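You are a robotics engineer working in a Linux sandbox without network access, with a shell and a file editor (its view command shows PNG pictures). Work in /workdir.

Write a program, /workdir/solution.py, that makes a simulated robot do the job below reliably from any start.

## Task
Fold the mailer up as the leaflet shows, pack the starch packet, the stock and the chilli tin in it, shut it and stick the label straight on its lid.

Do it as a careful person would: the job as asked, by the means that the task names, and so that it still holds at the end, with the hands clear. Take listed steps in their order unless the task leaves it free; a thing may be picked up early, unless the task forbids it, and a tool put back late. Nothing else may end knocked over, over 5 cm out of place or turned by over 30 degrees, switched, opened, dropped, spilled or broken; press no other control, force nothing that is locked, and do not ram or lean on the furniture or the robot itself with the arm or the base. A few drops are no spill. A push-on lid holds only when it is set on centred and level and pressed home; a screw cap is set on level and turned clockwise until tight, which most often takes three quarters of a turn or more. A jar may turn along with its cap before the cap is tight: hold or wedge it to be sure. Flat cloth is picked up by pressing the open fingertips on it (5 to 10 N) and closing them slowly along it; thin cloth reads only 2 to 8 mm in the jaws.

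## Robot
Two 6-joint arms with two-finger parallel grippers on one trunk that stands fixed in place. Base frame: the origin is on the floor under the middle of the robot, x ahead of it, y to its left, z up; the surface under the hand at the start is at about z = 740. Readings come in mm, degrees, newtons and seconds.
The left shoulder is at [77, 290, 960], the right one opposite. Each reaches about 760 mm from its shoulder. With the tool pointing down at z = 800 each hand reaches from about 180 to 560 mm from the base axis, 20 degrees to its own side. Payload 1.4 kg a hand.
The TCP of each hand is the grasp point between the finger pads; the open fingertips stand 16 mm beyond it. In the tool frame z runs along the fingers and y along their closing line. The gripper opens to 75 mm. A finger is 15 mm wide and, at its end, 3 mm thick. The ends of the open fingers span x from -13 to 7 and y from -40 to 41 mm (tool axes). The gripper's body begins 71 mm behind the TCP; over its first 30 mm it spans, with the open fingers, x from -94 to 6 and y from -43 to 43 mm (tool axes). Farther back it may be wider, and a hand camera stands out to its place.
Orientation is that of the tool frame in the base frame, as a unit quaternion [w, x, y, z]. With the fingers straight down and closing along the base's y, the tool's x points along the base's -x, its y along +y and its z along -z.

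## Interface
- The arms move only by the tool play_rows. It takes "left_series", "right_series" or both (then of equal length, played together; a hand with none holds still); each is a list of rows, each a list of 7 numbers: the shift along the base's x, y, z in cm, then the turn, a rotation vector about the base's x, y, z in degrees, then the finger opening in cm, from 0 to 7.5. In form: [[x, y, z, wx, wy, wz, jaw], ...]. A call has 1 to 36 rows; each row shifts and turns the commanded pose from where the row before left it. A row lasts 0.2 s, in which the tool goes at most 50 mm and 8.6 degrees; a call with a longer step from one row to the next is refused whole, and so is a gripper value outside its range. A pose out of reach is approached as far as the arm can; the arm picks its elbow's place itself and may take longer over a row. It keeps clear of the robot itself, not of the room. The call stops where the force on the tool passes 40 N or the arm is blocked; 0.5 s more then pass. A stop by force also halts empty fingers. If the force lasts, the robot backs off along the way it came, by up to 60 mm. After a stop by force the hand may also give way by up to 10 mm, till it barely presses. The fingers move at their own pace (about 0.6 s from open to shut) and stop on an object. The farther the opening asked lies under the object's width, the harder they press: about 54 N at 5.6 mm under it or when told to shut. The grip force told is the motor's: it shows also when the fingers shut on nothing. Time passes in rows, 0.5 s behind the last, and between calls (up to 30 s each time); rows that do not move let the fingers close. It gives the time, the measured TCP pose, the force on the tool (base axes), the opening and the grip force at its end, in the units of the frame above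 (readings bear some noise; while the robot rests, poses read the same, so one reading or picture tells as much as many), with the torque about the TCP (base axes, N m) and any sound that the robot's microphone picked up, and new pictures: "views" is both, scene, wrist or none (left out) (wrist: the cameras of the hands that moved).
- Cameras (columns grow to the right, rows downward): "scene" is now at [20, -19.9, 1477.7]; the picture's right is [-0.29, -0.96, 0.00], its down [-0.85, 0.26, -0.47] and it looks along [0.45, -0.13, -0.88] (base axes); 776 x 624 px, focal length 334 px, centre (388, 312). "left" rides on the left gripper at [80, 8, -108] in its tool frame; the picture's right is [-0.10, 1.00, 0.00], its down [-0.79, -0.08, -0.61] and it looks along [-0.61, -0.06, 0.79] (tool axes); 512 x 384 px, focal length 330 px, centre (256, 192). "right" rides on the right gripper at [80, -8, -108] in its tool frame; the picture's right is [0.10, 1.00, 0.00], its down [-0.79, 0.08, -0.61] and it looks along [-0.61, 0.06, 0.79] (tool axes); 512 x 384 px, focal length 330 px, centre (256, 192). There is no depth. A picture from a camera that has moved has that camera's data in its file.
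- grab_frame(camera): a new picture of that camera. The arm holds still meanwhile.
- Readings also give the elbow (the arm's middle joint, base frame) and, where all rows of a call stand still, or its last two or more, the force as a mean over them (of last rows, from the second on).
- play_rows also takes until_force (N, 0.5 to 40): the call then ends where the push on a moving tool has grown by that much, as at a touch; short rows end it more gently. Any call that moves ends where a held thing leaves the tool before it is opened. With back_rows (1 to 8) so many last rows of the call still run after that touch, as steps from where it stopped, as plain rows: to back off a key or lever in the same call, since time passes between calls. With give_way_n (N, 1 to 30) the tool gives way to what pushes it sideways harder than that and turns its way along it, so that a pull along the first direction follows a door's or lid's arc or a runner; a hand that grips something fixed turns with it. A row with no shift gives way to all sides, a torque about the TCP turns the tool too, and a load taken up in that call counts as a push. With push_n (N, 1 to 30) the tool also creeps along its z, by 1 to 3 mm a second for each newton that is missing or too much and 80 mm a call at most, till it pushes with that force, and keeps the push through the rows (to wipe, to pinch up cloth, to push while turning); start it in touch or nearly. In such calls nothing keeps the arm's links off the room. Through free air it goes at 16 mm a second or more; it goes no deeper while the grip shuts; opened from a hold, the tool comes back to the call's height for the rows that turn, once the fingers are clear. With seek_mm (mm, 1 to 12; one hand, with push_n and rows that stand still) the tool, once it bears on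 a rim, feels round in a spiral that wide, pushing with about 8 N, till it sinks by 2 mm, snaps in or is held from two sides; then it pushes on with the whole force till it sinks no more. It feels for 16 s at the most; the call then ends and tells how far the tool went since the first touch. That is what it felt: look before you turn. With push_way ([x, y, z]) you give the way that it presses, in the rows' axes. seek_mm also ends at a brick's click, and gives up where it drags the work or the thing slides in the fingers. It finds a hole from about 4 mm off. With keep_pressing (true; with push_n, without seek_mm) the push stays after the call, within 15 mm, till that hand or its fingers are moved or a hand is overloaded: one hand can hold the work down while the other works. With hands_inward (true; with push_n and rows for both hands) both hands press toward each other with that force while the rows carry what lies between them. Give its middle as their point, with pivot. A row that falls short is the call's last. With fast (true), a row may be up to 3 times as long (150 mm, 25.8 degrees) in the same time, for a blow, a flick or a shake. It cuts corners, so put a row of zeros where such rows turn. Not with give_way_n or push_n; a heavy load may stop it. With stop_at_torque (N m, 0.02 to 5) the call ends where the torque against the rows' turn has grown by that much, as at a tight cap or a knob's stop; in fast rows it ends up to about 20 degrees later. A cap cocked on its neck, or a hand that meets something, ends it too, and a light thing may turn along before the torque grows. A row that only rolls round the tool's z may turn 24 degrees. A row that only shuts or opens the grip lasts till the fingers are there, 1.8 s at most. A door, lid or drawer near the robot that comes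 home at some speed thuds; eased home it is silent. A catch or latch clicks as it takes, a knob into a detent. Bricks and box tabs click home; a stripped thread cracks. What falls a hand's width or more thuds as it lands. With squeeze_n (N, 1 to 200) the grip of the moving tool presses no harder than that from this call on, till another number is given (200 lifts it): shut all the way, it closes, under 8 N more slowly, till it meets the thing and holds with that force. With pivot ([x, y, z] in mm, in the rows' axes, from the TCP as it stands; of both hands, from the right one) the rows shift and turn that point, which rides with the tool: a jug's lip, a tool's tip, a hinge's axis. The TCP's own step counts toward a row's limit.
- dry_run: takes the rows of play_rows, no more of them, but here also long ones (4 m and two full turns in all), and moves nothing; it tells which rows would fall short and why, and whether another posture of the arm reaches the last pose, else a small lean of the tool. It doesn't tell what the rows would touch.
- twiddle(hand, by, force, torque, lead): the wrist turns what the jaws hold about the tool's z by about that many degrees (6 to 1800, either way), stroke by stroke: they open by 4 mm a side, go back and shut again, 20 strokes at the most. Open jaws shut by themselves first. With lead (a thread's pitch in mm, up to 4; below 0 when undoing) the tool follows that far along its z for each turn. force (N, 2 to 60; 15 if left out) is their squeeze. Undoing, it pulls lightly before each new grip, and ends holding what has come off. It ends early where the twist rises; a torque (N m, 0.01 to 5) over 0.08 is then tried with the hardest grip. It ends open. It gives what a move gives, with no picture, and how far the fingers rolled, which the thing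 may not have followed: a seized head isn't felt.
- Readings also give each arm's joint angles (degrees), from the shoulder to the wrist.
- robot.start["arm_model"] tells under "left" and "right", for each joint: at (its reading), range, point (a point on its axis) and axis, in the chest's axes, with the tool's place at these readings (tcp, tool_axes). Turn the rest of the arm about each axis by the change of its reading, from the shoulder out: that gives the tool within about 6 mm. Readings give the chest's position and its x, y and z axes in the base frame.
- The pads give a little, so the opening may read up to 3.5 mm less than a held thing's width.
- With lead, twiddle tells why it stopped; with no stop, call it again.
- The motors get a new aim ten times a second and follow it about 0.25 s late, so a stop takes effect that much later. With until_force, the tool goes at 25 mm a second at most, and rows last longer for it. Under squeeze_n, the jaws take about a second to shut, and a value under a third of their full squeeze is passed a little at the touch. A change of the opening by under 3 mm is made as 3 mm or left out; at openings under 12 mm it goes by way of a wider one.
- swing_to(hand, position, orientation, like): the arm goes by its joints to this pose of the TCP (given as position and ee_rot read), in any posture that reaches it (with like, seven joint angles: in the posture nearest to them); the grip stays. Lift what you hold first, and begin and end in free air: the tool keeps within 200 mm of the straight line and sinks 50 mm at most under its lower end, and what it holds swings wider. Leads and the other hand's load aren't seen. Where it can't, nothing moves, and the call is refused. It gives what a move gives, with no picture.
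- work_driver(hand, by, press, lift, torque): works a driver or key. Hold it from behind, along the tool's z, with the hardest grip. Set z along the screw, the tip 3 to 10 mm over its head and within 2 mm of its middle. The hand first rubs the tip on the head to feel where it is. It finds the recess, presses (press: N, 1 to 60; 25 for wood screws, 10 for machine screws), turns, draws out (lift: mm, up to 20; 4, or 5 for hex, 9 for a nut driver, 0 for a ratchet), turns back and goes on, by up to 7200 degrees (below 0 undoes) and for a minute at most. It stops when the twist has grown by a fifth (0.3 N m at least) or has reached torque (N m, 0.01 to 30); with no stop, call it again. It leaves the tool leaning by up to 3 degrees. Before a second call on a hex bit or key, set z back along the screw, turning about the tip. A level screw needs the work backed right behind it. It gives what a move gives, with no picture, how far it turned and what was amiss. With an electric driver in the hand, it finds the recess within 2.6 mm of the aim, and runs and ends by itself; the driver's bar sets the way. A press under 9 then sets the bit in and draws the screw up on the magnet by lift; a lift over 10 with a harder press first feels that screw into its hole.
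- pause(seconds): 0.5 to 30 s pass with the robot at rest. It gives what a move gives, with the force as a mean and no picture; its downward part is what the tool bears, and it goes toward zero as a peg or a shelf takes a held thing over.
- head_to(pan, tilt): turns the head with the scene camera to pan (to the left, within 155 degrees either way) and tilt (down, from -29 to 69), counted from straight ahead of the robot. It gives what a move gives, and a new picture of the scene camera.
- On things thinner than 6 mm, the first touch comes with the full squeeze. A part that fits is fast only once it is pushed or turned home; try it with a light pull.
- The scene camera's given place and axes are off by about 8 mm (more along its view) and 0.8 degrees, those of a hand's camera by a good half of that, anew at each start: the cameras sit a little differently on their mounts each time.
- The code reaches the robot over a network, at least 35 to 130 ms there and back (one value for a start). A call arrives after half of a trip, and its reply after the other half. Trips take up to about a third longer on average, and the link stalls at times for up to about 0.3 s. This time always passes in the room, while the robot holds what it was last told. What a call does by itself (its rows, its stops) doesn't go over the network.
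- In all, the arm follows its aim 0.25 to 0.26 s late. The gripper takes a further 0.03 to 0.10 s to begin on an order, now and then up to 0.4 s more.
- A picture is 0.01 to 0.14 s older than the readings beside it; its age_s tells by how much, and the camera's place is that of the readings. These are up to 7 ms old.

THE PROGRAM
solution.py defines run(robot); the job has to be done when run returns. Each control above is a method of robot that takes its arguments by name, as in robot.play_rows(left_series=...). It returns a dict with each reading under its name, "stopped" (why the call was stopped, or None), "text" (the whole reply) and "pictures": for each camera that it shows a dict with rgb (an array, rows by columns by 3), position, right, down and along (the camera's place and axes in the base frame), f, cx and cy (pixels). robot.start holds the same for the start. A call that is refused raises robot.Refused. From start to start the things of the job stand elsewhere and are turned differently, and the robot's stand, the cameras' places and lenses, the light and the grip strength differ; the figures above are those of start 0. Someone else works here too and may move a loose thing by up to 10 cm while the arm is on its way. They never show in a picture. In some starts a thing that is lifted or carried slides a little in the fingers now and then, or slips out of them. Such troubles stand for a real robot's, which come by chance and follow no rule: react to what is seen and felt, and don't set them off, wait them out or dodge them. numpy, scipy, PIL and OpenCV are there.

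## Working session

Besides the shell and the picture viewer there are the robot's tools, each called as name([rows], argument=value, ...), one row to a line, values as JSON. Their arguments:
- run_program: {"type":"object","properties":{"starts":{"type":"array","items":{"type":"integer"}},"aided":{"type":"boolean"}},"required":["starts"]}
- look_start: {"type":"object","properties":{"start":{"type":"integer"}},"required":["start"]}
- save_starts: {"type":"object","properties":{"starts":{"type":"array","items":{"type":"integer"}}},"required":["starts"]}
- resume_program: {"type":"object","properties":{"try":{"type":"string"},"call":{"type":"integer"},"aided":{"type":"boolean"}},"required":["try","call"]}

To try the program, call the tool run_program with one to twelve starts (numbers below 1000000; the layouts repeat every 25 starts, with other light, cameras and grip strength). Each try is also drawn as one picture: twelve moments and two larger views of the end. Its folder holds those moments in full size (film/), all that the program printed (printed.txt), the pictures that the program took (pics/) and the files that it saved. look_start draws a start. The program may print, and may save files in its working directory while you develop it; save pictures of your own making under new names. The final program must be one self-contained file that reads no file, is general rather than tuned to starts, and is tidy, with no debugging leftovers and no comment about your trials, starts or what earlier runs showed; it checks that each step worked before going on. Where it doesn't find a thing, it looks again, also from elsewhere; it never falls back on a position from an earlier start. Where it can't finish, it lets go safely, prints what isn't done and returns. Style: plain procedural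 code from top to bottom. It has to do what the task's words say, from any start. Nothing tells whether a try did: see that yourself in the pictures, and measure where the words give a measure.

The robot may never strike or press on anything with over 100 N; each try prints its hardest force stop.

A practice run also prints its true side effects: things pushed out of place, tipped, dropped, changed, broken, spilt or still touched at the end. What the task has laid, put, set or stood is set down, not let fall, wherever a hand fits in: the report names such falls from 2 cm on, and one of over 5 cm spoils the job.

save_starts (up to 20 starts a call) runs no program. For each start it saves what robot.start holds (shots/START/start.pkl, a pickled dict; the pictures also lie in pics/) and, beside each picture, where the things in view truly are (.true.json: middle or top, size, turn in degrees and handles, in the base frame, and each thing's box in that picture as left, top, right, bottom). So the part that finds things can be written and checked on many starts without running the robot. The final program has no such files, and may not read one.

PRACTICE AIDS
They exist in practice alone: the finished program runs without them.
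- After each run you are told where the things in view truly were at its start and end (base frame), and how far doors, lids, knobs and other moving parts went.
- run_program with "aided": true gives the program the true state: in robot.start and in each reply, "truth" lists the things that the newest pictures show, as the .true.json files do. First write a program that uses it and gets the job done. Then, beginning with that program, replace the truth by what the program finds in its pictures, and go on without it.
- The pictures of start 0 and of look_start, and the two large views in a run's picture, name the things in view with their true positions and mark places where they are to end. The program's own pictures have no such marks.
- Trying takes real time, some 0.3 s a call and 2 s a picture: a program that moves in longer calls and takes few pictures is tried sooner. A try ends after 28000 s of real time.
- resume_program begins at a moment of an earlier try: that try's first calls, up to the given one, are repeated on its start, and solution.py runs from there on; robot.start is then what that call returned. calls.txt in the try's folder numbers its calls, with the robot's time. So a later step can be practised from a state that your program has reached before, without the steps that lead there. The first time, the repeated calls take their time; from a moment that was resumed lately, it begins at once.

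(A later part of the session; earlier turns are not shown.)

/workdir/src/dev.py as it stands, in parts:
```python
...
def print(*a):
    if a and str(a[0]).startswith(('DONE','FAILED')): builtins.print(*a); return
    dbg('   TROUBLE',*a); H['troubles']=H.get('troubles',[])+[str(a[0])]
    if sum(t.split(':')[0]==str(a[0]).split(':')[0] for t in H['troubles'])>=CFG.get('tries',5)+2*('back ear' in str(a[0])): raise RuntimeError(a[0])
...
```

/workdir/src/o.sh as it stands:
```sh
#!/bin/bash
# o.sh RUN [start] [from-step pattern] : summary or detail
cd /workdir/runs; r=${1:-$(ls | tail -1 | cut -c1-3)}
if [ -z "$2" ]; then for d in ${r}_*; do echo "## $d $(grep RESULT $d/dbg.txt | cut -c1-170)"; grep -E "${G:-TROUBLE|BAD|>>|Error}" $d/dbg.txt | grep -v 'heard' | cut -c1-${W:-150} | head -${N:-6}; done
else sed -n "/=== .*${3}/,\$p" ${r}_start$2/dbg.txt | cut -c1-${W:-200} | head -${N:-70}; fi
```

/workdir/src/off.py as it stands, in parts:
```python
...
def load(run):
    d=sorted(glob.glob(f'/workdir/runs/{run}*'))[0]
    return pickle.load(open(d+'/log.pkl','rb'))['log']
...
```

```bash
cd /workdir && N=8 W=210 src/o.sh 082
```

```text
## 082_start100 RESULT FAILED fold the left side wall: RuntimeError('fold the left side wall: a pose is out of reach')
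   TROUBLE raise the front wall: stopped in row 1 (left hand): the arm was blocked (hand on something outside); the commanded pose is now the measured one
   VISION BAD q=0.64 at [ 408. -130.    7.] err[ 2.9  2.2 -0.5] FW-15 2.6s
   >> right hand out of reach, approached as far as the arm can row 1 (row 1: the arm would meet the other arm; short by 8.0 mm and 1.0 degrees)
   >> right hand out of reach, approached as far as the arm can row 8 (row 8: the arm would meet the other arm; short by 23.0 mm and 1.0 degrees)
   TROUBLE fold the left side wall: a pose is out of reach
   >> left hand out of reach, approached as far as the arm can row 4 (row 4: the arm would meet the other arm; short by 18.0 mm and 0.0 degrees)
   >> right hand out of reach, approached as far as the arm can row 5 (row 5: the arm would meet the other arm; short by 15.0 mm and 0.0 degrees)
   >> right hand out of reach, approached as far as the arm can row 1 (row 1: the arm would meet the other arm; short by 21.0 mm and 2.0 degrees)
## 082_start101 RESULT FAILED fold the left side wall: RuntimeError('fold the left side wall: a pose is out of reach')
   TROUBLE fold the left back ear: a back ear does not fold
   TROUBLE fold the right back ear: a back ear does not fold
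   >> right hand out of reach, approached as far as the arm can row 4 (row 4: the arm would meet the other arm; short by 9.0 mm and 1.0 degrees)
   >> right hand out of reach, approached as far as the arm can row 1 (row 1: the arm would meet the other arm; short by 4.0 mm and 1.0 degrees)
   >> right hand out of reach, approached as far as the arm can row 1 (row 1: the arm would meet the other arm; short by 4.0 mm and 1.0 degrees)
   >> right hand out of reach, approached as far as the arm can row 3 (row 3: the arm would meet the other arm; short by 30.0 mm and 1.0 degrees)
   TROUBLE fold the left side wall: a pose is out of reach
   >> left hand out of reach, approached as far as the arm can row 4 (row 4: the arm would meet the other arm; short by 18.0 mm and 0.0 degrees)
## 082_start103 RESULT FAILED fold the left side wall: RuntimeError('fold the left side wall: a pose is out of reach')
   >> right hand out of reach, approached as far as the arm can row 3 (row 3: the arm would meet the other arm; short by 9.0 mm and 1.0 degrees)
   >> right hand out of reach, approached as far as the arm can row 1 (row 1: the arm would meet the other arm; short by 4.0 mm and 1.0 degrees)
   >> right hand out of reach, approached as far as the arm can row 1 (row 1: the arm would meet the other arm; short by 3.0 mm and 1.0 degrees)
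   >> right hand out of reach, approached as far as the arm can row 1 (row 1: the arm would meet the other arm; short by 4.0 mm and 1.0 degrees)
   >> right hand out of reach, approached as far as the arm can row 1 (row 1: the arm would meet the other arm; short by 12.0 mm and 2.0 degrees)
   TROUBLE fold the left side wall: a pose is out of reach
   >> left hand out of reach, approached as far as the arm can row 4 (row 4: the arm would meet the other arm; short by 10.0 mm and 0.0 degrees)
   >> left hand out of reach, approached as far as the arm can row 3 (row 3: the arm would meet the other arm; short by 3.0 mm and 0.0 degrees)
## 082_start105 RESULT FAILED raise the front wall: RuntimeError('raise the front wall: stopped in row 14 (left hand): the arm was blocked (hand on something outside); the commanded pose
   TROUBLE fold the left back ear: a back ear does not fold
   TROUBLE fold the right back ear: a back ear does not fold
   >> right hand out of reach, approached as far as the arm can row 2 (row 2: the arm would meet the other arm; short by 7.0 mm and 1.0 degrees)
   >> right hand out of reach, approached as far as the arm can row 2 (row 2: the arm would meet the other arm; short by 4.0 mm and 0.0 degrees)
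   >> right hand out of reach, approached as far as the arm can row 1 (row 1: the arm would meet the other arm; short by 7.0 mm and 1.0 degrees)
   >> right hand out of reach, approached as far as the arm can row 1 (row 1: the arm would meet the other arm; short by 15.0 mm and 3.0 degrees)
   >> right hand out of reach, approached as far as the arm can row 1 (row 1: the arm would meet the other arm; short by 15.0 mm and 3.0 degrees)
   >> right hand out of reach, approached as far as the arm can row 1 (row 1: the arm would meet the other arm; short by 14.0 mm and 3.0 degrees)
## 082_start108 RESULT FAILED fold the left side wall: RuntimeError('fold the left side wall: a pose is out of reach')
   >> right hand out of reach, approached as far as the arm can row 4 (row 4: the arm would meet the other arm; short by 6.0 mm and 1.0 degrees)
   >> right hand out of reach, approached as far as the arm can row 5 (row 5: the arm would meet the other arm; short by 26.0 mm and 1.0 degrees)
   TROUBLE fold the left side wall: a pose is out of reach
   >> left hand out of reach, approached as far as the arm can row 2 (row 2: the arm would meet the other arm; short by 19.0 mm and 1.0 degrees)
   >> right hand out of reach, approached as far as the arm can row 4 (row 4: the arm would meet the other arm; short by 14.0 mm and 1.0 degrees)
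   >> right hand out of reach, approached as far as the arm can row 1 (row 1: the arm would meet the other arm; short by 24.0 mm and 0.0 degrees)
   >> right hand out of reach, approached as far as the arm can row 2 (row 2: the arm would meet the other arm; short by 27.0 mm and 1.0 degrees)
   >> right hand out of reach, approached as far as the arm can row 2 (row 2: the arm would meet the other arm; short by 31.0 mm and 1.0 degrees)
## 082_start111 RESULT FAILED stick the label on: RuntimeError('stick the label on: the label is not in the fingers')
   TROUBLE pack the starch packet: a hand is held back
   VISION BAD q=0.55 at [393. -10.   3.] err[-1.6  1.5  0. ] LW-15 0.6s
   TROUBLE stick the label on: the label is not in the fingers
   TROUBLE stick the label on: the label is not in the fingers
RESULT FAILED stick the label on: RuntimeError('stick the label on: the label is not in the fingers')
## 082_start112 RESULT FAILED fold the left side wall: RuntimeError('fold the left side wall: a pose is out of reach')
   >> right hand out of reach, approached as far as the arm can row 3 (row 3: the arm would meet the other arm; short by 3.0 mm and 0.0 degrees)
   >> right hand out of reach, approached as far as the arm can row 6 (row 6: the arm would meet the other arm; short by 29.0 mm and 1.0 degrees)
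   TROUBLE fold the left side wall: a pose is out of reach
   >> left hand out of reach, approached as far as the arm can row 6 (row 6: the arm would meet the other arm; short by 3.0 mm and 0.0 degrees)
   >> left hand out of reach, approached as far as the arm can row 2 (row 2: the arm would meet the other arm; short by 18.0 mm and 0.0 degrees)
   >> left hand out of reach, approached as far as the arm can row 2 (row 2: the arm would meet the other arm; short by 24.0 mm and 1.0 degrees)
   >> right hand out of reach, approached as far as the arm can row 4 (row 4: the arm would meet the other arm; short by 10.0 mm and 0.0 degrees)
   >> right hand out of reach, approached as far as the arm can row 1 (row 1: the arm would meet the other arm; short by 18.0 mm and 1.0 degrees)
## 082_start113 RESULT FAILED fold the right side wall: RuntimeError('fold the right side wall: stopped in row 12 (right hand): the arm was blocked; the commanded pose is now the measure
   >> right hand out of reach, approached as far as the arm can row 3 (row 3: the arm would meet the other arm; short by 6.0 mm and 1.0 degrees)
   >> right hand out of reach, approached as far as the arm can row 6 (row 6: the arm would meet the other arm; short by 27.0 mm and 1.0 degrees)
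   TROUBLE fold the left side wall: a pose is out of reach
   >> left hand out of reach, approached as far as the arm can row 4 (row 4: the arm would meet the other arm; short by 16.0 mm and 0.0 degrees)
   >> right hand out of reach, approached as far as the arm can row 5 (row 5: the arm would meet the other arm; short by 16.0 mm and 0.0 degrees)
   VISION BAD q=0.75 at [411.  -1.  -2.] err[-0.3 -1.1 -0.2] LT-6 LI-24 0.8s
   >> the right forearm leant on something, up to 21 N 
   TROUBLE fold the right side wall: stopped in row 12 (right hand): the arm was blocked; the commanded pose is now the measured one
## 082_start116 RESULT FAILED fold the left side wall: RuntimeError('fold the left side wall: a pose is out of reach')
   >> right hand out of reach, approached as far as the arm can row 9 (row 9: the arm would meet the other arm; short by 16.0 mm and 1.0 degrees)
   TROUBLE fold the left side wall: a pose is out of reach
   >> left hand out of reach, approached as far as the arm can row 4 (row 4: the arm would meet the other arm; short by 17.0 mm and 0.0 degrees)
   >> left hand out of reach, approached as far as the arm can row 2 (row 2: the arm would meet the other arm; short by 22.0 mm and 1.0 degrees)
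   >> right hand out of reach, approached as far as the arm can row 4 (row 4: the arm would meet the other arm; short by 20.0 mm and 1.0 degrees)
   >> right hand out of reach, approached as far as the arm can row 2 (row 2: the arm would meet the other arm; short by 18.0 mm and 1.0 degrees)
   >> right hand out of reach, approached as far as the arm can row 2 (row 2: the arm would meet the other arm; short by 37.0 mm and 1.0 degrees)
   TROUBLE fold the left side wall: a pose is out of reach
## 082_start120 RESULT FAILED fold the left side wall: RuntimeError('fold the left side wall: a pose is out of reach')
   TROUBLE fold the right back ear: a back ear does not fold
   >> right hand out of reach, approached as far as the arm can row 3 (row 3: the arm would meet the other arm; short by 4.0 mm and 1.0 degrees)
   >> right hand out of reach, approached as far as the arm can row 1 (row 1: the arm would meet the other arm; short by 5.0 mm and 1.0 degrees)
   >> right hand out of reach, approached as far as the arm can row 1 (row 1: the arm would meet the other arm; short by 6.0 mm and 2.0 degrees)
   >> right hand out of reach, approached as far as the arm can row 1 (row 1: the arm would meet the other arm; short by 6.0 mm and 2.0 degrees)
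   >> right hand out of reach, approached as far as the arm can row 3 (row 3: the arm would meet the other arm; short by 32.0 mm and 2.0 degrees)
   TROUBLE fold the left side wall: a pose is out of reach
   >> the left wrist leant on something, up to 11 N 
## 082_start121 RESULT FAILED fold the left side wall: RuntimeError('fold the left side wall: a pose is out of reach')
   VISION BAD q=0.68 at [394.  56.  -3.] err[0.7 0.7 0.2] RO-13 1.1s
   >> the left forearm leant on something, up to 5 N 
   >> right hand out of reach, approached as far as the arm can row 3 (row 3: the arm would meet the other arm; short by 12.0 mm and 1.0 degrees)
   >> the right forearm leant on something, up to 5 N 
   >> right hand out of reach, approached as far as the arm can row 6 (row 6: the arm would meet the other arm; short by 29.0 mm and 1.0 degrees)
   >> the right forearm leant on something, up to 7 N 
   TROUBLE fold the left side wall: a pose is out of reach
   >> left hand out of reach, approached as far as the arm can row 4 (row 4: the arm would meet the other arm; short by 5.0 mm and 0.0 degrees)
## 082_start123 RESULT FAILED fold the left side wall: RuntimeError('fold the left side wall: a pose is out of reach')
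   >> left hand out of reach, approached as far as the arm can row 5 (row 5: the arm would meet the other arm; short by 7.0 mm and 1.0 degrees)
   >> left hand out of reach, approached as far as the arm can row 1 (row 1: the arm would meet the other arm; short by 27.0 mm and 1.0 degrees)
   TROUBLE fold the left side wall: a pose is out of reach
   >> left hand out of reach, approached as far as the arm can row 5 (row 5: the arm would meet the other arm; short by 9.0 mm and 1.0 degrees)
   >> left hand out of reach, approached as far as the arm can row 1 (row 1: the arm would meet the other arm; short by 32.0 mm and 1.0 degrees)
   TROUBLE fold the left side wall: a pose is out of reach
RESULT FAILED fold the left side wall: RuntimeError('fold the left side wall: a pose is out of reach')
```

```bash
cd /workdir && N=60 W=170 src/o.sh 082 103 "left side wall" | sed -E 's/ (sta|sto|chi)\[[^]]*\]//g'
```

```text
=== fold the left side wall: call 105 t=299.0
#106 hold_by_side_panel/hold_down:725 L[-23 181 27]e[-1 -3 2]F[0 -1 2]w46 M[-1 -1 1]
#107 hold_by_side_panel/hold_down:726 L[-23 183 2]e[0 0 -1]F[1 -1 3]w46 M[-1 -1 1]
#108 hold_down/hold:720 L[-24 183 0]e[-2 0 -3]F[0 0 23]w46 M[-1 -1 1]
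#109 release/let_go:751 R[-32 -184 81]e[-1 -3 -1]F[0 -1 -2]w47 M[-1 -1 1]
#110 crease_left_side/release:770 R[-32 -182 154]e[-1 -1 0]F[-1 0 -2]w47 M[-1 -1 1]
#111 crease_left_side/hold_wall:1055 R[-66 -55 112]e[-1 -1 2]F[0 1 1]w44 M[-1 -1 1]
#112 crease_left_side/hold_wall:1056 R[-63 -54 40]e[2 -1 -2]F[0 0 1]w2.2 M[-1 -1 1] FW=85
#113 hold_wall/hold:720 R[-63 -54 37]e[1 0 -5]F[0 2 14]w2.2 M[-1 -1 1]
#114 release/let_go:751 L[-27 185 80]e[2 1 -3]F[2 0 -1]w46 M[-1 -1 1]
#115 crease_left_side/release:770 L[-27 185 152]e[2 1 -2]F[-1 0 -2]w46 M[-1 -1 1]
#116 crease_left_side/lift_side_panel:1084 L[-21 203 152]e[2 1 -2]F[0 0 -2]w46 R[-63 -65 60]e[0 -1 -7]F[2 3 6]w2.2 M[-4 -19 2]t27 LO=-4 RO=27
#117 crease_left_side/lift_side_panel:1085 L[34 322 121]e[1 2 -2]F[-1 0 2]w64 M[-5 -19 2]t27
#118 crease_left_side/lift_side_panel:1087 L[31 234 122]e[0 -1 1]F[3 1 -2]w64 M[-5 -19 2]t27 LO=1
#119 crease_left_side/lift_side_panel:1089 L[25 193 71]e[0 -1 2]F[-1 2 2]w64 R[-64 -53 37]e[-2 -7 -5]F[-1 -4 16]w2.2 M[-3 -8 1] LO=56 LT=5 LI=4 RO=12
#120 fold_side_wall/crease_left_side:1100 L[17 135 77]e[-7 -8 1]F[0 1 0]w64 M[-3 -8 1] LFE=89 LO=88
#121 fold_side_wall/crease_left_side:1101 L[27 294 168]e[1 -1 0]F[0 1 -1]w50 M[-3 -8 1] LT=1 LI=1
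#122 crease_left_side/look:642 L[-44 224 180]e[1 0 0]F[-1 1 0]w50 M[-3 -8 1]
   see q=0.75 at [395.  24.  -1.] err[ 1.6 -0.   0.1] RO-10 1.5s
#123 fold_side_wall/hold_back_wall:1018 L[-44 224 180]e[1 0 0]F[-4 0 -1]w50 M[-2 0 0]
#124 hold_back_wall/pinch:743 L[66 111 86]e[-4 1 -3]F[-1 1 0]w35 M[-2 0 0] LO=40
#125 hold_back_wall/pinch:744 L[84 111 45]e[2 0 0]F[0 -1 1]w2.2 M[-2 -1 0]
#126 hold_back_wall/tilt_back_wall:888 L[67 110 49]e[1 -1 1]F[4 -2 1]w2.2 M[-2 -1 0] BW=52
#127 release/let_go:751 R[-63 -53 38]e[5 -8 -84]F[-2 -5 7]w2.2 M[-2 -1 0]
   >> right hand out of reach, approached as far as the arm can row 3 (row 3: the arm would meet the other arm; short by 9.0 mm and 1.0 degrees)
#128 release/let_go:751 R[-63 -53 38]e[5 -8 -84]F[-3 -4 8]w2.2 M[-2 -1 0]
   >> right hand out of reach, approached as far as the arm can row 1 (row 1: the arm would meet the other arm; short by 4.0 mm and 1.0 degrees)
#129 release/let_go:751 R[-63 -53 38]e[5 -8 -84]F[-2 -6 7]w2.2 M[-2 -1 0]
   >> right hand out of reach, approached as far as the arm can row 1 (row 1: the arm would meet the other arm; short by 3.0 mm and 1.0 degrees)
#130 release/let_go:751 R[-68 -53 27]e[1 -8 -95]F[0 0 1]w36 M[-2 -1 0]
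   >> right hand out of reach, approached as far as the arm can row 1 (row 1: the arm would meet the other arm; short by 4.0 mm and 1.0 degrees)
#131 release/let_go:751 R[-68 -53 27]e[1 -8 -95]F[0 -1 2]w36 M[-2 -1 0]
   >> right hand out of reach, approached as far as the arm can row 1 (row 1: the arm would meet the other arm; short by 12.0 mm and 2.0 degrees)
   TROUBLE fold the left side wall: a pose is out of reach
#132 recover/withdraw:761 L[60 113 45]e[28 3 -54]F[2 -1 -1]w36 M[-1 -1 0]t10 BW=35
   >> left hand out of reach, approached as far as the arm can row 4 (row 4: the arm would meet the other arm; short by 10.0 mm and 0.0 degrees)
#133 recover/withdraw:761 L[40 108 91]e[8 -2 -8]F[2 0 -1]w36 M[-1 -1 0]t10
   >> left hand out of reach, approached as far as the arm can row 3 (row 3: the arm would meet the other arm; short by 3.0 mm and 0.0 degrees)
#134 recover/withdraw:761 L[37 109 91]e[6 -1 -8]F[1 0 -1]w36 M[-1 -1 0]t10
   >> left hand out of reach, approached as far as the arm can row 1 (row 1: the arm would meet the other arm; short by 13.0 mm and 1.0 degrees)
#135 recover/withdraw:763 L[37 109 91]e[6 -1 -65]F[2 0 -2]w36 M[-1 -1 0]t10
   >> left hand out of reach, approached as far as the arm can row 1 (row 1: the arm would meet the other arm; short by 12.0 mm and 1.0 degrees)
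#136 recover/withdraw:763 L[37 109 91]e[6 -1 -65]F[2 -1 -1]w36 M[-1 -1 0]t10
   >> left hand out of reach, approached as far as the arm can row 1 (row 1: the arm would meet the other arm; short by 25.0 mm and 1.0 degrees)
#137 recover/withdraw:761 R[-69 -53 27]e[3 -2 -60]F[-1 -1 0]w36 M[-1 -1 0]t10
   >> right hand out of reach, approached as far as the arm can row 4 (row 4: the arm would meet the other arm; short by 15.0 mm and 1.0 degrees)
#138 recover/withdraw:761 R[-69 -53 27]e[2 -2 -60]F[1 0 0]w36 M[-1 -1 0]t10
   >> right hand out of reach, approached as far as the arm can row 1 (row 1: the arm would meet the other arm; short by 18.0 mm and 1.0 degrees)
#139 recover/withdraw:763 R[-69 -53 27]e[0 0 -127]F[0 -1 1]w36 M[-1 -1 0]t10
   >> right hand out of reach, approached as far as the arm can row 2 (row 2: the arm would meet the other arm; short by 22.0 mm and 1.0 degrees)
#140 hold_by_side_panel/hold_down:725 R[-69 -53 27]e[-45 128 2]F[0 0 1]w36 M[-1 -1 0]t10
   >> right hand out of reach, approached as far as the arm can row 2 (row 2: the arm would meet the other arm; short by 35.0 mm and 1.0 degrees)
   TROUBLE fold the left side wall: a pose is out of reach

#141 <module>:74 L[37 109 91]e[0 0 0]F[2 0 -1]w36 R[-69 -53 27]e[0 0 0]F[-1 -1 1]w36 M[-1 -1 0]t10
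RESULT FAILED fold the left side wall: RuntimeError('fold the left side wall: a pose is out of reach')
```

```bash
cd /workdir && N=48 W=170 src/o.sh 082 105 "raise the back wall" | sed -E 's/ (sta|sto|chi)\[[^]]*\]//g'; echo; N=32 W=170 src/o.sh 082 100 "raise the front wall" | sed -E 's/ (sta|sto|chi)\[[^]]*\]//g'
```

```text
=== raise the back wall: call 101 t=270.2
#102 raise_back_wall/pinch:743 L[95 109 73]e[-1 -1 1]F[-9 5 -1]w35 M[-1 2 -1]
#103 raise_back_wall/pinch:744 L[96 108 26]e[-3 -1 -1]F[-5 2 1]w2.1 M[-1 3 -1]
#104 raise_back_wall/tilt_back_wall:888 L[63 109 44]e[-2 -2 -3]F[3 -3 -1]w2.1 R[-66 -211 172]e[-5 2 -8]F[0 0 -1]w50 M[8 -1 1]t1 BW=45
#105 raise_back_wall/pinch:743 R[66 -105 104]e[5 4 11]F[4 1 0]w36 M[7 -1 1]t1
#106 raise_back_wall/pinch:744 R[56 -110 42]e[-5 -2 -6]F[-3 0 1]w2.1 M[7 -1 1]t1
#107 raise_back_wall/carry:790 L[66 111 50]e[0 -3 2]F[-2 0 1]w2.1 R[55 -109 41]e[2 -4 -7]F[5 0 0]w2.1 M[34 -12 -15]t2 LBE=86
#108 raise_back_wall/let_go:751 L[-1 114 99]e[0 -3 0]F[4 -2 -1]w36 M[10 -8 1]t1
#109 raise_back_wall/tilt_back_wall:888 L[10 114 98]e[0 -3 0]F[3 -2 -1]w36 R[32 -109 27]e[-10 -6 -12]F[2 -1 0]w2.1 M[-7 -5 -2]t2 BW=89 RBE=89
#110 raise_back_wall/tilt_back_wall:888 L[6 112 98]e[0 -3 0]F[1 -2 0]w36 R[58 -109 39]e[-10 -4 -9]F[-8 0 2]w2.1 M[1 -5 0] BW=45
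#111 raise_back_wall/let_go:751 L[2 111 98]e[0 -3 0]F[2 -1 -2]w36 R[60 -110 120]e[-4 -3 -7]F[3 1 -1]w36 M[5 -4 0] BW=35
#112 raise_back_wall/look:642 L[-55 218 180]e[0 -1 0]F[-2 0 0]w51 R[-58 -214 174]e[-1 -3 -6]F[3 0 0]w50 M[5 -4 0]
   see q=0.68 at [ 433. -112.   -5.] err[-2.1  1.8  0.4]  1.5s
=== raise the front wall: call 112 t=304.3
#113 lift_front_wall/pinch:743 L[51 113 80]e[0 1 -2]F[-3 3 0]w35 M[2 -2 0]
#114 lift_front_wall/pinch:744 L[77 111 47]e[1 -2 2]F[-2 2 0]w2.1 M[2 -3 0] LBE=90
#115 lift_front_wall/tilt_back_wall:888 L[107 100 66]e[17 -13 31]F[-7 4 7]w2.1 M[3 -3 0]t12
#116 lift_front_wall/reach_under_front_wall:917 L[91 109 42]e[1 -4 7]F[-5 2 4]w2.1 R[-117 -83 77]e[-1 -2 1]F[1 -1 3]w59 M[3 -3 0]t12
#117 lift_front_wall/reach_under_front_wall:918 R[-88 -82 49]e[-5 -3 -6]F[0 -2 2]w59 M[6 -4 0]t14
#118 lift_front_wall/tilt_back_wall:888 L[72 114 35]e[-5 0 -4]F[7 -6 3]w2.1 R[-94 -82 50]e[-4 -2 -6]F[0 -1 2]w59 M[13 -5 0]t13 BW=40
#119 lift_front_wall/let_go:751 L[37 112 110]e[0 -1 1]F[4 -2 -1]w36 R[-97 -82 50]e[-4 -2 -6]F[-1 -1 1]w59 M[16 -5 0]t22 BW=35
#120 raise_front_wall/lift_front_wall:935 L[-20 59 47]e[-4 5 -8]F[3 -4 -2]w44 M[16 -5 0]t22
#121 raise_front_wall/lift_front_wall:936 L[-25 52 34]e[5 -3 6]F[-6 5 0]w44 M[14 -5 0]t18
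#122 raise_front_wall/lift_front_wall:938 L[-32 53 1]e[2 -4 -2]F[-4 3 12]w44 R[-99 -80 51]e[-4 -5 -5]F[-2 -2 -3]w59 M[15 -6 2]t1 FW=26
#123 lift_front_wall/hold:720 L[-32 54 -1]e[2 -3 -4]F[1 -2 17]w44 M[15 -6 2]t1
#124 lift_front_wall/fold:809 L[-35 52 -1]e[-1 -5 -4]F[1 1 18]w44 R[-94 -81 57]e[-5 -5 -5]F[-4 -1 -7]w59 M[15 -6 2] FW=33
   >> right hand out of reach, approached as far as the arm can row 2 (row 2: the arm would meet the other arm; short by 7.0 mm and 1.0 degrees)
#125 lift_front_wall/fold:809 L[-34 54 -2]e[-1 -4 -5]F[5 -2 18]w44 R[-90 -79 64]e[0 -5 2]F[-2 -1 -4]w59 M[15 -6 3] FW=40
#126 lift_front_wall/fold:809 L[-34 54 -2]e[-1 -4 -5]F[4 -2 18]w44 R[-89 -79 65]e[-9 -5 -4]F[-4 -1 -4]w59 M[15 -6 3]
   >> right hand out of reach, approached as far as the arm can row 2 (row 2: the arm would meet the other arm; short by 4.0 mm and 0.0 degrees)
#127 lift_front_wall/fold:809 L[-35 54 -2]e[-1 -4 -5]F[5 -2 18]w44 R[-90 -79 65]e[-9 -5 -4]F[-3 -2 -4]w59 M[16 -6 3]
   >> right hand out of reach, approached as far as the arm can row 1 (row 1: the arm would meet the other arm; short by 7.0 mm and 1.0 degrees)
#128 lift_front_wall/fold:809 L[-35 54 -2]e[-1 -4 -5]F[4 -2 19]w44 R[-90 -79 65]e[-9 -5 -4]F[-4 -1 -5]w59 M[16 -6 3]
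   >> right hand out of reach, approached as far as the arm can row 1 (row 1: the arm would meet the other arm; short by 15.0 mm and 3.0 degrees)
#129 lift_front_wall/fold:809 L[-34 54 -2]e[-1 -4 -5]F[5 -3 18]w44 R[-89 -79 65]e[-9 -5 -4]F[-3 -1 -3]w59 M[15 -6 3]
   >> right hand out of reach, approached as far as the arm can row 1 (row 1: the arm would meet the other arm; short by 15.0 mm and 3.0 degrees)
#130 lift_front_wall/fold:809 L[-34 54 -2]e[-1 -4 -5]F[5 -2 19]w44 R[-89 -79 65]e[-9 -5 -4]F[-3 -1 -4]w59 M[15 -6 3]
   >> right hand out of reach, approached as far as the arm can row 1 (row 1: the arm would meet the other arm; short by 14.0 mm and 3.0 degrees)
#131 raise_front_wall/lift_front_wall:941 L[-32 53 -1]e[2 -3 -4]F[-1 0 17]w44 R[-114 -78 42]e[2 -4 5]F[0 -1 4]w2.3 M[16 -5 3]
#132 raise_front_wall/lift_front_wall:943 L[5 51 23]e[0 -3 -5]F[4 -5 -1]w44 R[-115 -79 43]e[3 -3 6]F[-1 -2 2]w2.1 M[19 -4 2]t1
   VISION BAD q=0.32 at [ 459. -117.   -4.] err[ 6.2  0.1 -0. ]  1.1s
#133 raise_front_wall/lift_front_wall:945 L[32 48 5]e[3 -5 2]F[5 -6 0]w44 M[-6 0 0]t1
#134 lift_front_wall/hold:720 L[28 49 -5]e[-2 -4 -8]F[1 -3 23]w44 M[-7 0 0]
#135 raise_front_wall/lift_front_wall:947 R[-82 -83 50]e[-12 -2 -8]F[-3 0 -4]w60 M[-5 -1 0] FW=37
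#136 raise_front_wall/fold:809 L[29 43 9]e[6 -12 6]F[-5 8 2]w44 R[-90 -78 55]e[-16 -7 -14]F[0 0 0]w60 M[5 -5 5]t5 FW=26 BW=32
   STOPPED stopped in row 4 (left hand): the arm was blocked (hand on something outside); the commanded pose is now the measured one
   TROUBLE raise the front wall: stopped in row 4 (left hand): the arm was blocked (hand on something outside); the commanded pose is now the measured one
#137 recover/withdraw:761 L[25 45 8]e[-4 2 -2]F[-5 4 1]w44 R[-118 -69 109]e[11 4 9]F[1 1 -1]w60 M[5 -5 5] FW=23

=== raise the front wall: call 49 t=153.6
#50 lift_front_wall/pinch:743 L[51 112 82]e[-1 0 0]F[-3 3 0]w36 M[0 -2 0]
#51 lift_front_wall/pinch:744 L[80 113 47]e[2 0 1]F[-3 3 2]w2.1 M[0 -3 0]
#52 lift_front_wall/tilt_back_wall:888 L[91 114 37]e[3 -1 2]F[-8 4 2]w2.1 R[-55 -212 179]e[-3 -2 -1]F[2 0 -1]w50 M[5 -4 0]t20
#53 lift_front_wall/reach_under_front_wall:917 R[-116 -78 76]e[2 1 -1]F[0 0 1]w59 M[5 -4 0]t20
#54 lift_front_wall/reach_under_front_wall:918 R[-83 -81 54]e[-2 -2 -1]F[-1 -2 3]w59 M[5 -4 0]t20
#55 lift_front_wall/tilt_back_wall:888 L[89 111 41]e[2 -2 2]F[5 -4 3]w2.1 M[4 -4 1]t17
#56 lift_front_wall/let_go:751 L[60 114 114]e[1 1 -1]F[-1 1 -1]w36 R[-86 -79 54]e[-3 -2 -2]F[0 1 1]w59 M[6 -4 1]t22
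#57 raise_front_wall/lift_front_wall:935 L[-3 55 59]e[2 -1 4]F[1 0 0]w44 M[6 -4 1]t22
#58 raise_front_wall/lift_front_wall:936 L[-17 58 28]e[2 3 0]F[3 -2 2]w44 M[4 -4 1]t16 FW=4
#59 raise_front_wall/lift_front_wall:938 L[-19 60 1]e[3 1 -2]F[2 0 17]w44 R[-88 -77 53]e[-3 -4 -2]F[-1 0 -4]w59 M[5 -6 3] FW=37
#60 lift_front_wall/hold:720 L[-20 61 -1]e[2 3 -4]F[3 0 23]w44 M[5 -6 3]
#61 lift_front_wall/fold:809 L[-23 61 -1]e[-1 2 -4]F[7 -1 24]w44 R[-79 -77 65]e[0 -4 3]F[-4 -2 -4]w59 M[5 -6 3] FW=48
#62 lift_front_wall/fold:809 L[-23 61 -1]e[-1 3 -4]F[6 -2 24]w44 R[-72 -77 70]e[-3 -3 1]F[-6 -1 -2]w59 M[5 -6 3] FW=57
#63 raise_front_wall/lift_front_wall:941 L[-20 61 -1]e[2 3 -4]F[2 0 23]w44 R[-103 -75 41]e[1 -4 4]F[0 -1 2]w2.6 M[5 -6 3] FW=45
#64 raise_front_wall/lift_front_wall:943 L[19 58 27]e[0 1 -1]F[-4 4 1]w44 R[-104 -75 42]e[1 -4 4]F[-1 0 3]w2.6 M[6 -6 3]
   see q=0.54 at [ 389. -129.    4.] err[-1.4  2.2 -0.3]  0.9s
#65 raise_front_wall/lift_front_wall:945 L[20 57 4]e[-1 2 1]F[-3 3 3]w44 M[1 -2 -1]
#66 lift_front_wall/hold:720 L[15 58 -3]e[-6 4 -6]F[2 -1 25]w44 M[1 -2 -1]
#67 raise_front_wall/lift_front_wall:947 R[-79 -81 56]e[-4 0 -2]F[-2 0 -4]w60 M[1 -2 -1]
#68 raise_front_wall/fold:809 L[14 57 -3]e[-8 3 -6]F[5 -1 27]w44 R[-61 -79 71]e[2 0 3]F[-4 -3 -4]w60 M[1 -2 0] FW=67
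#69 raise_front_wall/fold:809 L[14 57 -3]e[-8 3 -6]F[4 0 27]w44 R[-47 -79 76]e[1 0 1]F[-8 -2 3]w60 M[1 -2 0] FW=84
#70 raise_front_wall/fold:809 L[14 57 -3]e[-8 3 -6]F[4 0 28]w44 R[-26 -76 79]e[5 3 3]F[-4 -2 2]w60 M[1 -2 0] FW=108
#71 raise_front_wall/fold:809 L[14 57 -3]e[-8 3 -6]F[5 0 27]w44 R[-11 -77 70]e[2 2 1]F[-4 0 4]w60 M[1 -2 0] FW=126
#72 raise_front_wall/fold:809 L[14 58 -3]e[-8 4 -6]F[2 2 27]w44 R[-2 -77 62]e[1 3 3]F[-7 -1 8]w60 M[1 -2 0] FW=138 LFE=-6 RFE=-6
#73 raise_front_wall/hold:720 L[13 55 5]e[-5 2 2]F[0 1 2]w44 R[-7 -78 65]e[2 2 6]F[-2 0 3]w60 M[6 -1 1] FW=133 LFE=-1 RFE=-1
   STOPPED stopped in row 1 (left hand): the arm was blocked (hand on something outside); the commanded pose is now the measured one
   TROUBLE raise the front wall: stopped in row 1 (left hand): the arm was blocked (hand on something outside); the commanded pose is now the measured one
#74 recover/withdraw:761 L[6 57 5]e[0 0 0]F[0 1 1]w44 R[-69 -69 100]e[-2 1 -4]F[3 1 -2]w60 M[16 -3 4]t1 FW=72 BW=33
#75 recover/withdraw:763 R[-69 -70 157]e[-2 1 -3]F[0 -1 -2]w60 M[16 -3 4]
#76 recover:1636 L[6 58 1]e[-6 3 -2]F[2 -1 13]w44 M[16 -3 4]
#77 recover/look:642 R[-85 -205 176]e[-3 0 -4]F[-4 1 -1]w51 M[16 -3 4]
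```

```bash
cd /workdir && N=30 W=170 src/o.sh 082 113 "right side wall" | sed -E 's/ (sta|sto|chi)\[[^]]*\]//g'; echo; N=32 W=170 src/o.sh 082 111 "take the label" | sed -E 's/ (sta|sto|chi)\[[^]]*\]//g'; grep -B3 "leant" runs/082_start121/dbg.txt | head -20 | cut -c1-170
```

```text
=== fold the right side wall: call 184 t=501.9
#185 hold_side_wall/hold_wall:1055 L[-9 108 109]e[1 0 -1]F[-1 1 1]w42 M[0 1 0]
#186 hold_side_wall/hold_wall:1056 L[-11 110 41]e[-1 -1 -1]F[-1 1 2]w8.6 M[0 -1 0] LO=90 LI=90
#187 hold_wall/hold:720 L[-12 110 39]e[-2 0 -3]F[0 0 15]w8.6 M[0 -1 0]
#188 roll_side_wall/lift_side_panel:1084 L[-12 115 36]e[-1 2 -2]F[0 0 11]w8.6 R[-44 -236 179]e[0 -1 -1]F[-1 0 -1]w50 M[-1 18 -1]t31 RO=0
#189 roll_side_wall/lift_side_panel:1085 R[31 -313 141]e[6 5 19]F[0 1 -2]w64 M[0 17 -1]t32
   STOPPED stopped in row 12 (right hand): the arm was blocked; the commanded pose is now the measured one
   >> the right forearm leant on something, up to 21 N 
   TROUBLE fold the right side wall: stopped in row 12 (right hand): the arm was blocked; the commanded pose is now the measured one
#190 recover/withdraw:761 R[-7 -301 165]e[-3 52 -3]F[1 1 -1]w64 M[0 17 -1]t32
   STOPPED stopped in row 8 (right hand): the arm was blocked (forearm on something outside); the commanded pose is now the measured one
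   >> the right forearm leant on something, up to 32 N 
#191 recover/withdraw:763 R[-7 -301 165]e[0 0 0]F[0 2 0]w64 M[0 17 -1]t32
#192 recover:1636 L[-14 108 39]e[-2 0 -3]F[-3 3 13]w8.6 R[-8 -285 165]e[0 0 0]F[0 2 0]w64 M[0 1 -1]
   >> the right forearm leant on something, up to 4 N 
#193 recover/look:642 R[-47 -222 180]e[1 -5 0]F[-5 -2 -1]w50 M[0 1 -1]
   VISION BAD q=0.71 at [409.  -1.  -3.] err[-1.5 -0.5 -0.5] LT-6 LI-26 1.4s
#194 roll_side_wall/lift_side_panel:1084 L[-12 116 36]e[-1 3 -2]F[-1 2 11]w8.6 R[-45 -240 180]e[1 -5 0]F[-3 -1 -1]w50 M[1 19 0]t31
#195 roll_side_wall/lift_side_panel:1085 R[23 -321 152]e[6 -2 30]F[2 -1 -2]w65 M[1 19 0]t32 RO=6
   STOPPED stopped in row 12 (right hand): the arm was blocked; the commanded pose is now the measured one
   >> the right forearm leant on something, up to 15 N 
   TROUBLE fold the right side wall: stopped in row 12 (right hand): the arm was blocked; the commanded pose is now the measured one

#196 <module>:74 L[-10 114 38]e[0 0 0]F[0 0 1]w8.6 R[23 -321 152]e[0 0 0]F[0 -1 -1]w65 M[1 19 0]t31
RESULT FAILED fold the right side wall: RuntimeError('fold the right side wall: stopped in row 12 (right hand): the arm was blocked; the commanded pose is now the measure

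=== take the label: call 287 t=793.3
#288 close_in/seek:1253 R[-273 -322 240]e[-5 3 0]F[0 2 -3]w72 M[-1 1 0]
#289 close_in/seek:1253 R[-160 -291 240]e[3 0 0]F[-2 0 -1]w72 M[-1 1 0]
#290 take_label/close_in:1265 R[-253 -464 131]e[-1 0 1]F[0 0 1]w72 M[-1 1 0]
#291 take_label:1542 R[-263 -455 106]e[2 1 -2]F[0 1 1]w34 M[-1 1 0]
#292 take_label:1543 R[-231 -466 85]e[0 1 2]F[0 1 2]w34 M[-1 1 0]
#293 take_label:1545 R[-232 -464 83]e[0 3 0]F[0 1 0]w0.0 M[-1 1 0] lab[-168 -490 76 -16 1]
#294 take_label:1546 R[-239 -466 192]e[1 -1 2]F[1 0 -2]w0.0 M[-1 1 0]
=== stick the label on: call 294 t=813.0
#295 stick_label:1572 L[37 74 200]e[0 1 0]F[-2 2 -1]w72 R[-20 -19 159]e[-3 -3 -1]F[0 0 1]w0.0 M[-1 1 0]
   see q=0.68 at [395.  -1.  17.] err[ 1.   2.  -0.9] TK+11 RO+6 0.4s
   TROUBLE stick the label on: the label is not in the fingers
#296 recover/withdraw:763 L[37 74 200]e[0 0 0]F[-3 2 -1]w72 M[-1 -2 1]
#297 recover/withdraw:761 R[-68 -15 193]e[4 2 3]F[1 2 -2]w36 M[-1 -2 1]
#298 recover/withdraw:763 R[-68 -15 193]e[4 2 3]F[2 2 -1]w36 M[-1 -2 1]
#299 recover/look:642 L[-45 215 179]e[0 -2 -1]F[2 0 0]w49 R[-47 -212 182]e[5 0 2]F[-2 0 0]w51 M[-1 -2 1]
   see q=0.63 at [395.  -2.  17.] err[ 1.   0.5 -0.7] TK+11 0.8s
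#300 stick_label:1572 L[36 76 199]e[-1 1 -1]F[-3 2 -2]w74 R[-20 -15 156]e[-2 0 -4]F[-2 -3 1]w0.0 M[-1 -1 1]
   see q=0.67 at [394.  -1.  17.] err[ 0.   1.9 -0.8] TK+11 RO+5 RT-7 0.4s
   TROUBLE stick the label on: the label is not in the fingers

#301 <module>:74 L[36 76 199]e[-1 1 -1]F[-3 2 -1]w74 R[-20 -15 156]e[-2 0 -4]F[-1 -3 2]w0.0 M[0 -2 1]
RESULT FAILED stick the label on: RuntimeError('stick the label on: the label is not in the fingers')
#124 hold_back_wall/pinch:743 L[70 114 88]e[1 3 0]F[0 -1 2]w36 M[-1 -1 0] LO=42
#125 hold_back_wall/pinch:744 L[79 110 45]e[-1 -1 0]F[1 0 1]w2.0 M[-1 -1 0]
#126 hold_back_wall/tilt_back_wall:888 L[63 110 48]e[-2 -1 0]F[4 -2 1]w2.0 M[-1 -1 0] BW=52
   >> the left forearm leant on something, up to 5 N 
#127 release/let_go:751 R[-63 -56 42]e[6 -2 -80]F[-2 -6 7]w2.0 M[-1 -1 0]
   >> right hand out of reach, approached as far as the arm can row 3 (row 3: the arm would meet the other arm; short by 12.0 mm and 1.0 degrees)
   >> the right forearm leant on something, up to 5 N 
#128 release/let_go:751 R[-74 -62 21]e[-4 -9 -101]F[1 1 1]w36 M[-1 -1 0]
   >> right hand out of reach, approached as far as the arm can row 6 (row 6: the arm would meet the other arm; short by 29.0 mm and 1.0 degrees)
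   >> the right forearm leant on something, up to 7 N 
```

```bash
cd /workdir && cat src/off.py | head -40; python3 - <<'E'
import pickle,numpy as np
np.set_printoptions(precision=1,suppress=True)
L=pickle.load(open('runs/082_start111/log.pkl','rb'))['log']
for e in L:
    if e['n']>=286:
        print(e['n'],e['where'],np.round(e['r']['right_position']),e['r']['right_width'],[(t['name'],t['centre'],t['yaw'],t['tilt']) for t in e['r'].get('truth',[]) if t['name'].startswith('label')])
E
python3 src/m.py 082_start111 288:296 rs 3 0.8
```

```text
"""offline helpers: exec the parts into this module"""
import os; os.environ['OMP_NUM_THREADS']='1'
import sys,glob,pickle,time
for f in sorted(glob.glob('/workdir/src/p[0-9]*.py')): exec(compile(open(f).read(),f,'exec'))
cv2.setNumThreads(1)
np.set_printoptions(precision=1,suppress=True,linewidth=200)
def load(run):
    d=sorted(glob.glob(f'/workdir/runs/{run}*'))[0]
    return pickle.load(open(d+'/log.pkl','rb'))['log']
def write(im,f='/workdir/pics/m.png'): cv2.imwrite(f,np.ascontiguousarray(im[...,::-1]) if im.ndim==3 else im)
def grid(ims,cols):
    h=max(i.shape[0] for i in ims); w=max(i.shape[1] for i in ims); G=np.zeros((h*((len(ims)+cols-1)//cols),w*cols,3),np.uint8)
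    for k,i in enumerate(ims):
        if i.ndim==2: i=np.dstack([i]*3)
        G[h*(k//cols):h*(k//cols)+i.shape[0],w*(k%cols):w*(k%cols)+i.shape[1]]=i
    return G
def overlay(views,x,scale=2,text=''):
    ims=[]
    for v,e in zip(views,model_edges(views,x)):
        k=scale if v['camera'] else scale*1.2
        im=cv2.resize(v['rgb'],None,fx=k,fy=k,interpolation=cv2.INTER_CUBIC); im=(255*(im/255.)**.7).astype(np.uint8)
        sc=lookup(v['fine'],e['bins'],e['pixels'])
        for p,n,s in zip(e['pixels'],e['normals'],sc):
            c=(0,255,0) if s>.05 else (90,90,255) if s==0 else (255,0,0); d=np.array([-n[1],n[0]])*1.2; q=(p+.5)*k-.5
            cv2.line(im,tuple(((q-d)*16).astype(int)),tuple(((q+d)*16).astype(int)),c,1,cv2.LINE_AA,4)
        if not v['camera'] and len(e['pixels']):
            c=np.clip(((e['pixels'].min(0)+e['pixels'].max(0))/2*k-[128*scale,96*scale]).astype(int),0,None); im=im[c[1]:c[1]+int(192*scale),c[0]:c[0]+int(256*scale)]
        else: im=im[::-1,::-1]
        im=np.ascontiguousarray(im); cv2.putText(im,text+NAME[v['camera']][0],(2,12),0,.45,(255,255,0),1); ims.append(im)
    return ims
286 turn_mailer/drag:829 [414. -76. 835.] 50.2 [('label', [364.0, -520.0, 815.0], -89.0, 0), ('label feeder', [400.0, -520.0, 777.0], -89.0, 0)]
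287 turn_mailer/drag:832 [415. -77. 944.] 50.2 []
288 close_in/seek:1253 [ 241. -395. 1001.] 72.0 [('label', [364.0, -520.0, 815.0], -89.0, 0), ('label feeder', [400.0, -520.0, 777.0], -89.0, 0)]
289 close_in/seek:1253 [ 339. -332.  999.] 72.0 [('label', [364.0, -520.0, 815.0], -89.0, 0), ('label feeder', [400.0, -520.0, 777.0], -89.0, 0)]
290 take_label/close_in:1265 [ 295. -531.  888.] 72.0 [('label', [364.0, -520.0, 815.0], -89.0, 0), ('label feeder', [400.0, -520.0, 777.0], -89.0, 0)]
291 take_label:1542 [ 275. -528.  857.] 34.3 [('label', [364.0, -520.0, 815.0], -89.0, 0), ('label feeder', [400.0, -520.0, 777.0], -89.0, 0)]
292 take_label:1543 [ 309. -528.  835.] 34.3 [('label', [364.0, -520.0, 815.0], -89.0, 0), ('label feeder', [400.0, -520.0, 777.0], -89.0, 0)]
293 take_label:1545 [ 308. -526.  833.] 0.0 [('label', [392.0, -522.0, 816.0], -88.0, 1), ('label feeder', [400.0, -520.0, 777.0], -89.0, 0)]
294 take_label:1546 [ 301. -529.  945.] 0.0 [('label', [392.0, -522.0, 816.0], -88.0, 1), ('label feeder', [400.0, -520.0, 777.0], -89.0, 0)]
295 stick_label:1572 [374. -28. 910.] 0.0 [('label', [392.0, -522.0, 816.0], -88.0, 1)]
296 recover/withdraw:763 [374. -26. 911.] 0.0 [('label', [392.0, -522.0, 816.0], -88.0, 1)]
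297 recover/withdraw:761 [327. -39. 946.] 35.9 [('label', [392.0, -522.0, 816.0], -88.0, 1)]
298 recover/withdraw:763 [326. -39. 946.] 35.9 [('label', [392.0, -522.0, 816.0], -88.0, 1)]
299 recover/look:642 [ 423. -221.  939.] 51.0 [('label feeder', [400.0, -520.0, 777.0], -89.0, 0)]
300 stick_label:1572 [373. -24. 907.] 0.0 [('label', [392.0, -522.0, 816.0], -88.0, 1)]
301 <module>:74 [373. -24. 908.] 0.0 [('label', [392.0, -522.0, 816.0], -88.0, 1)]
```

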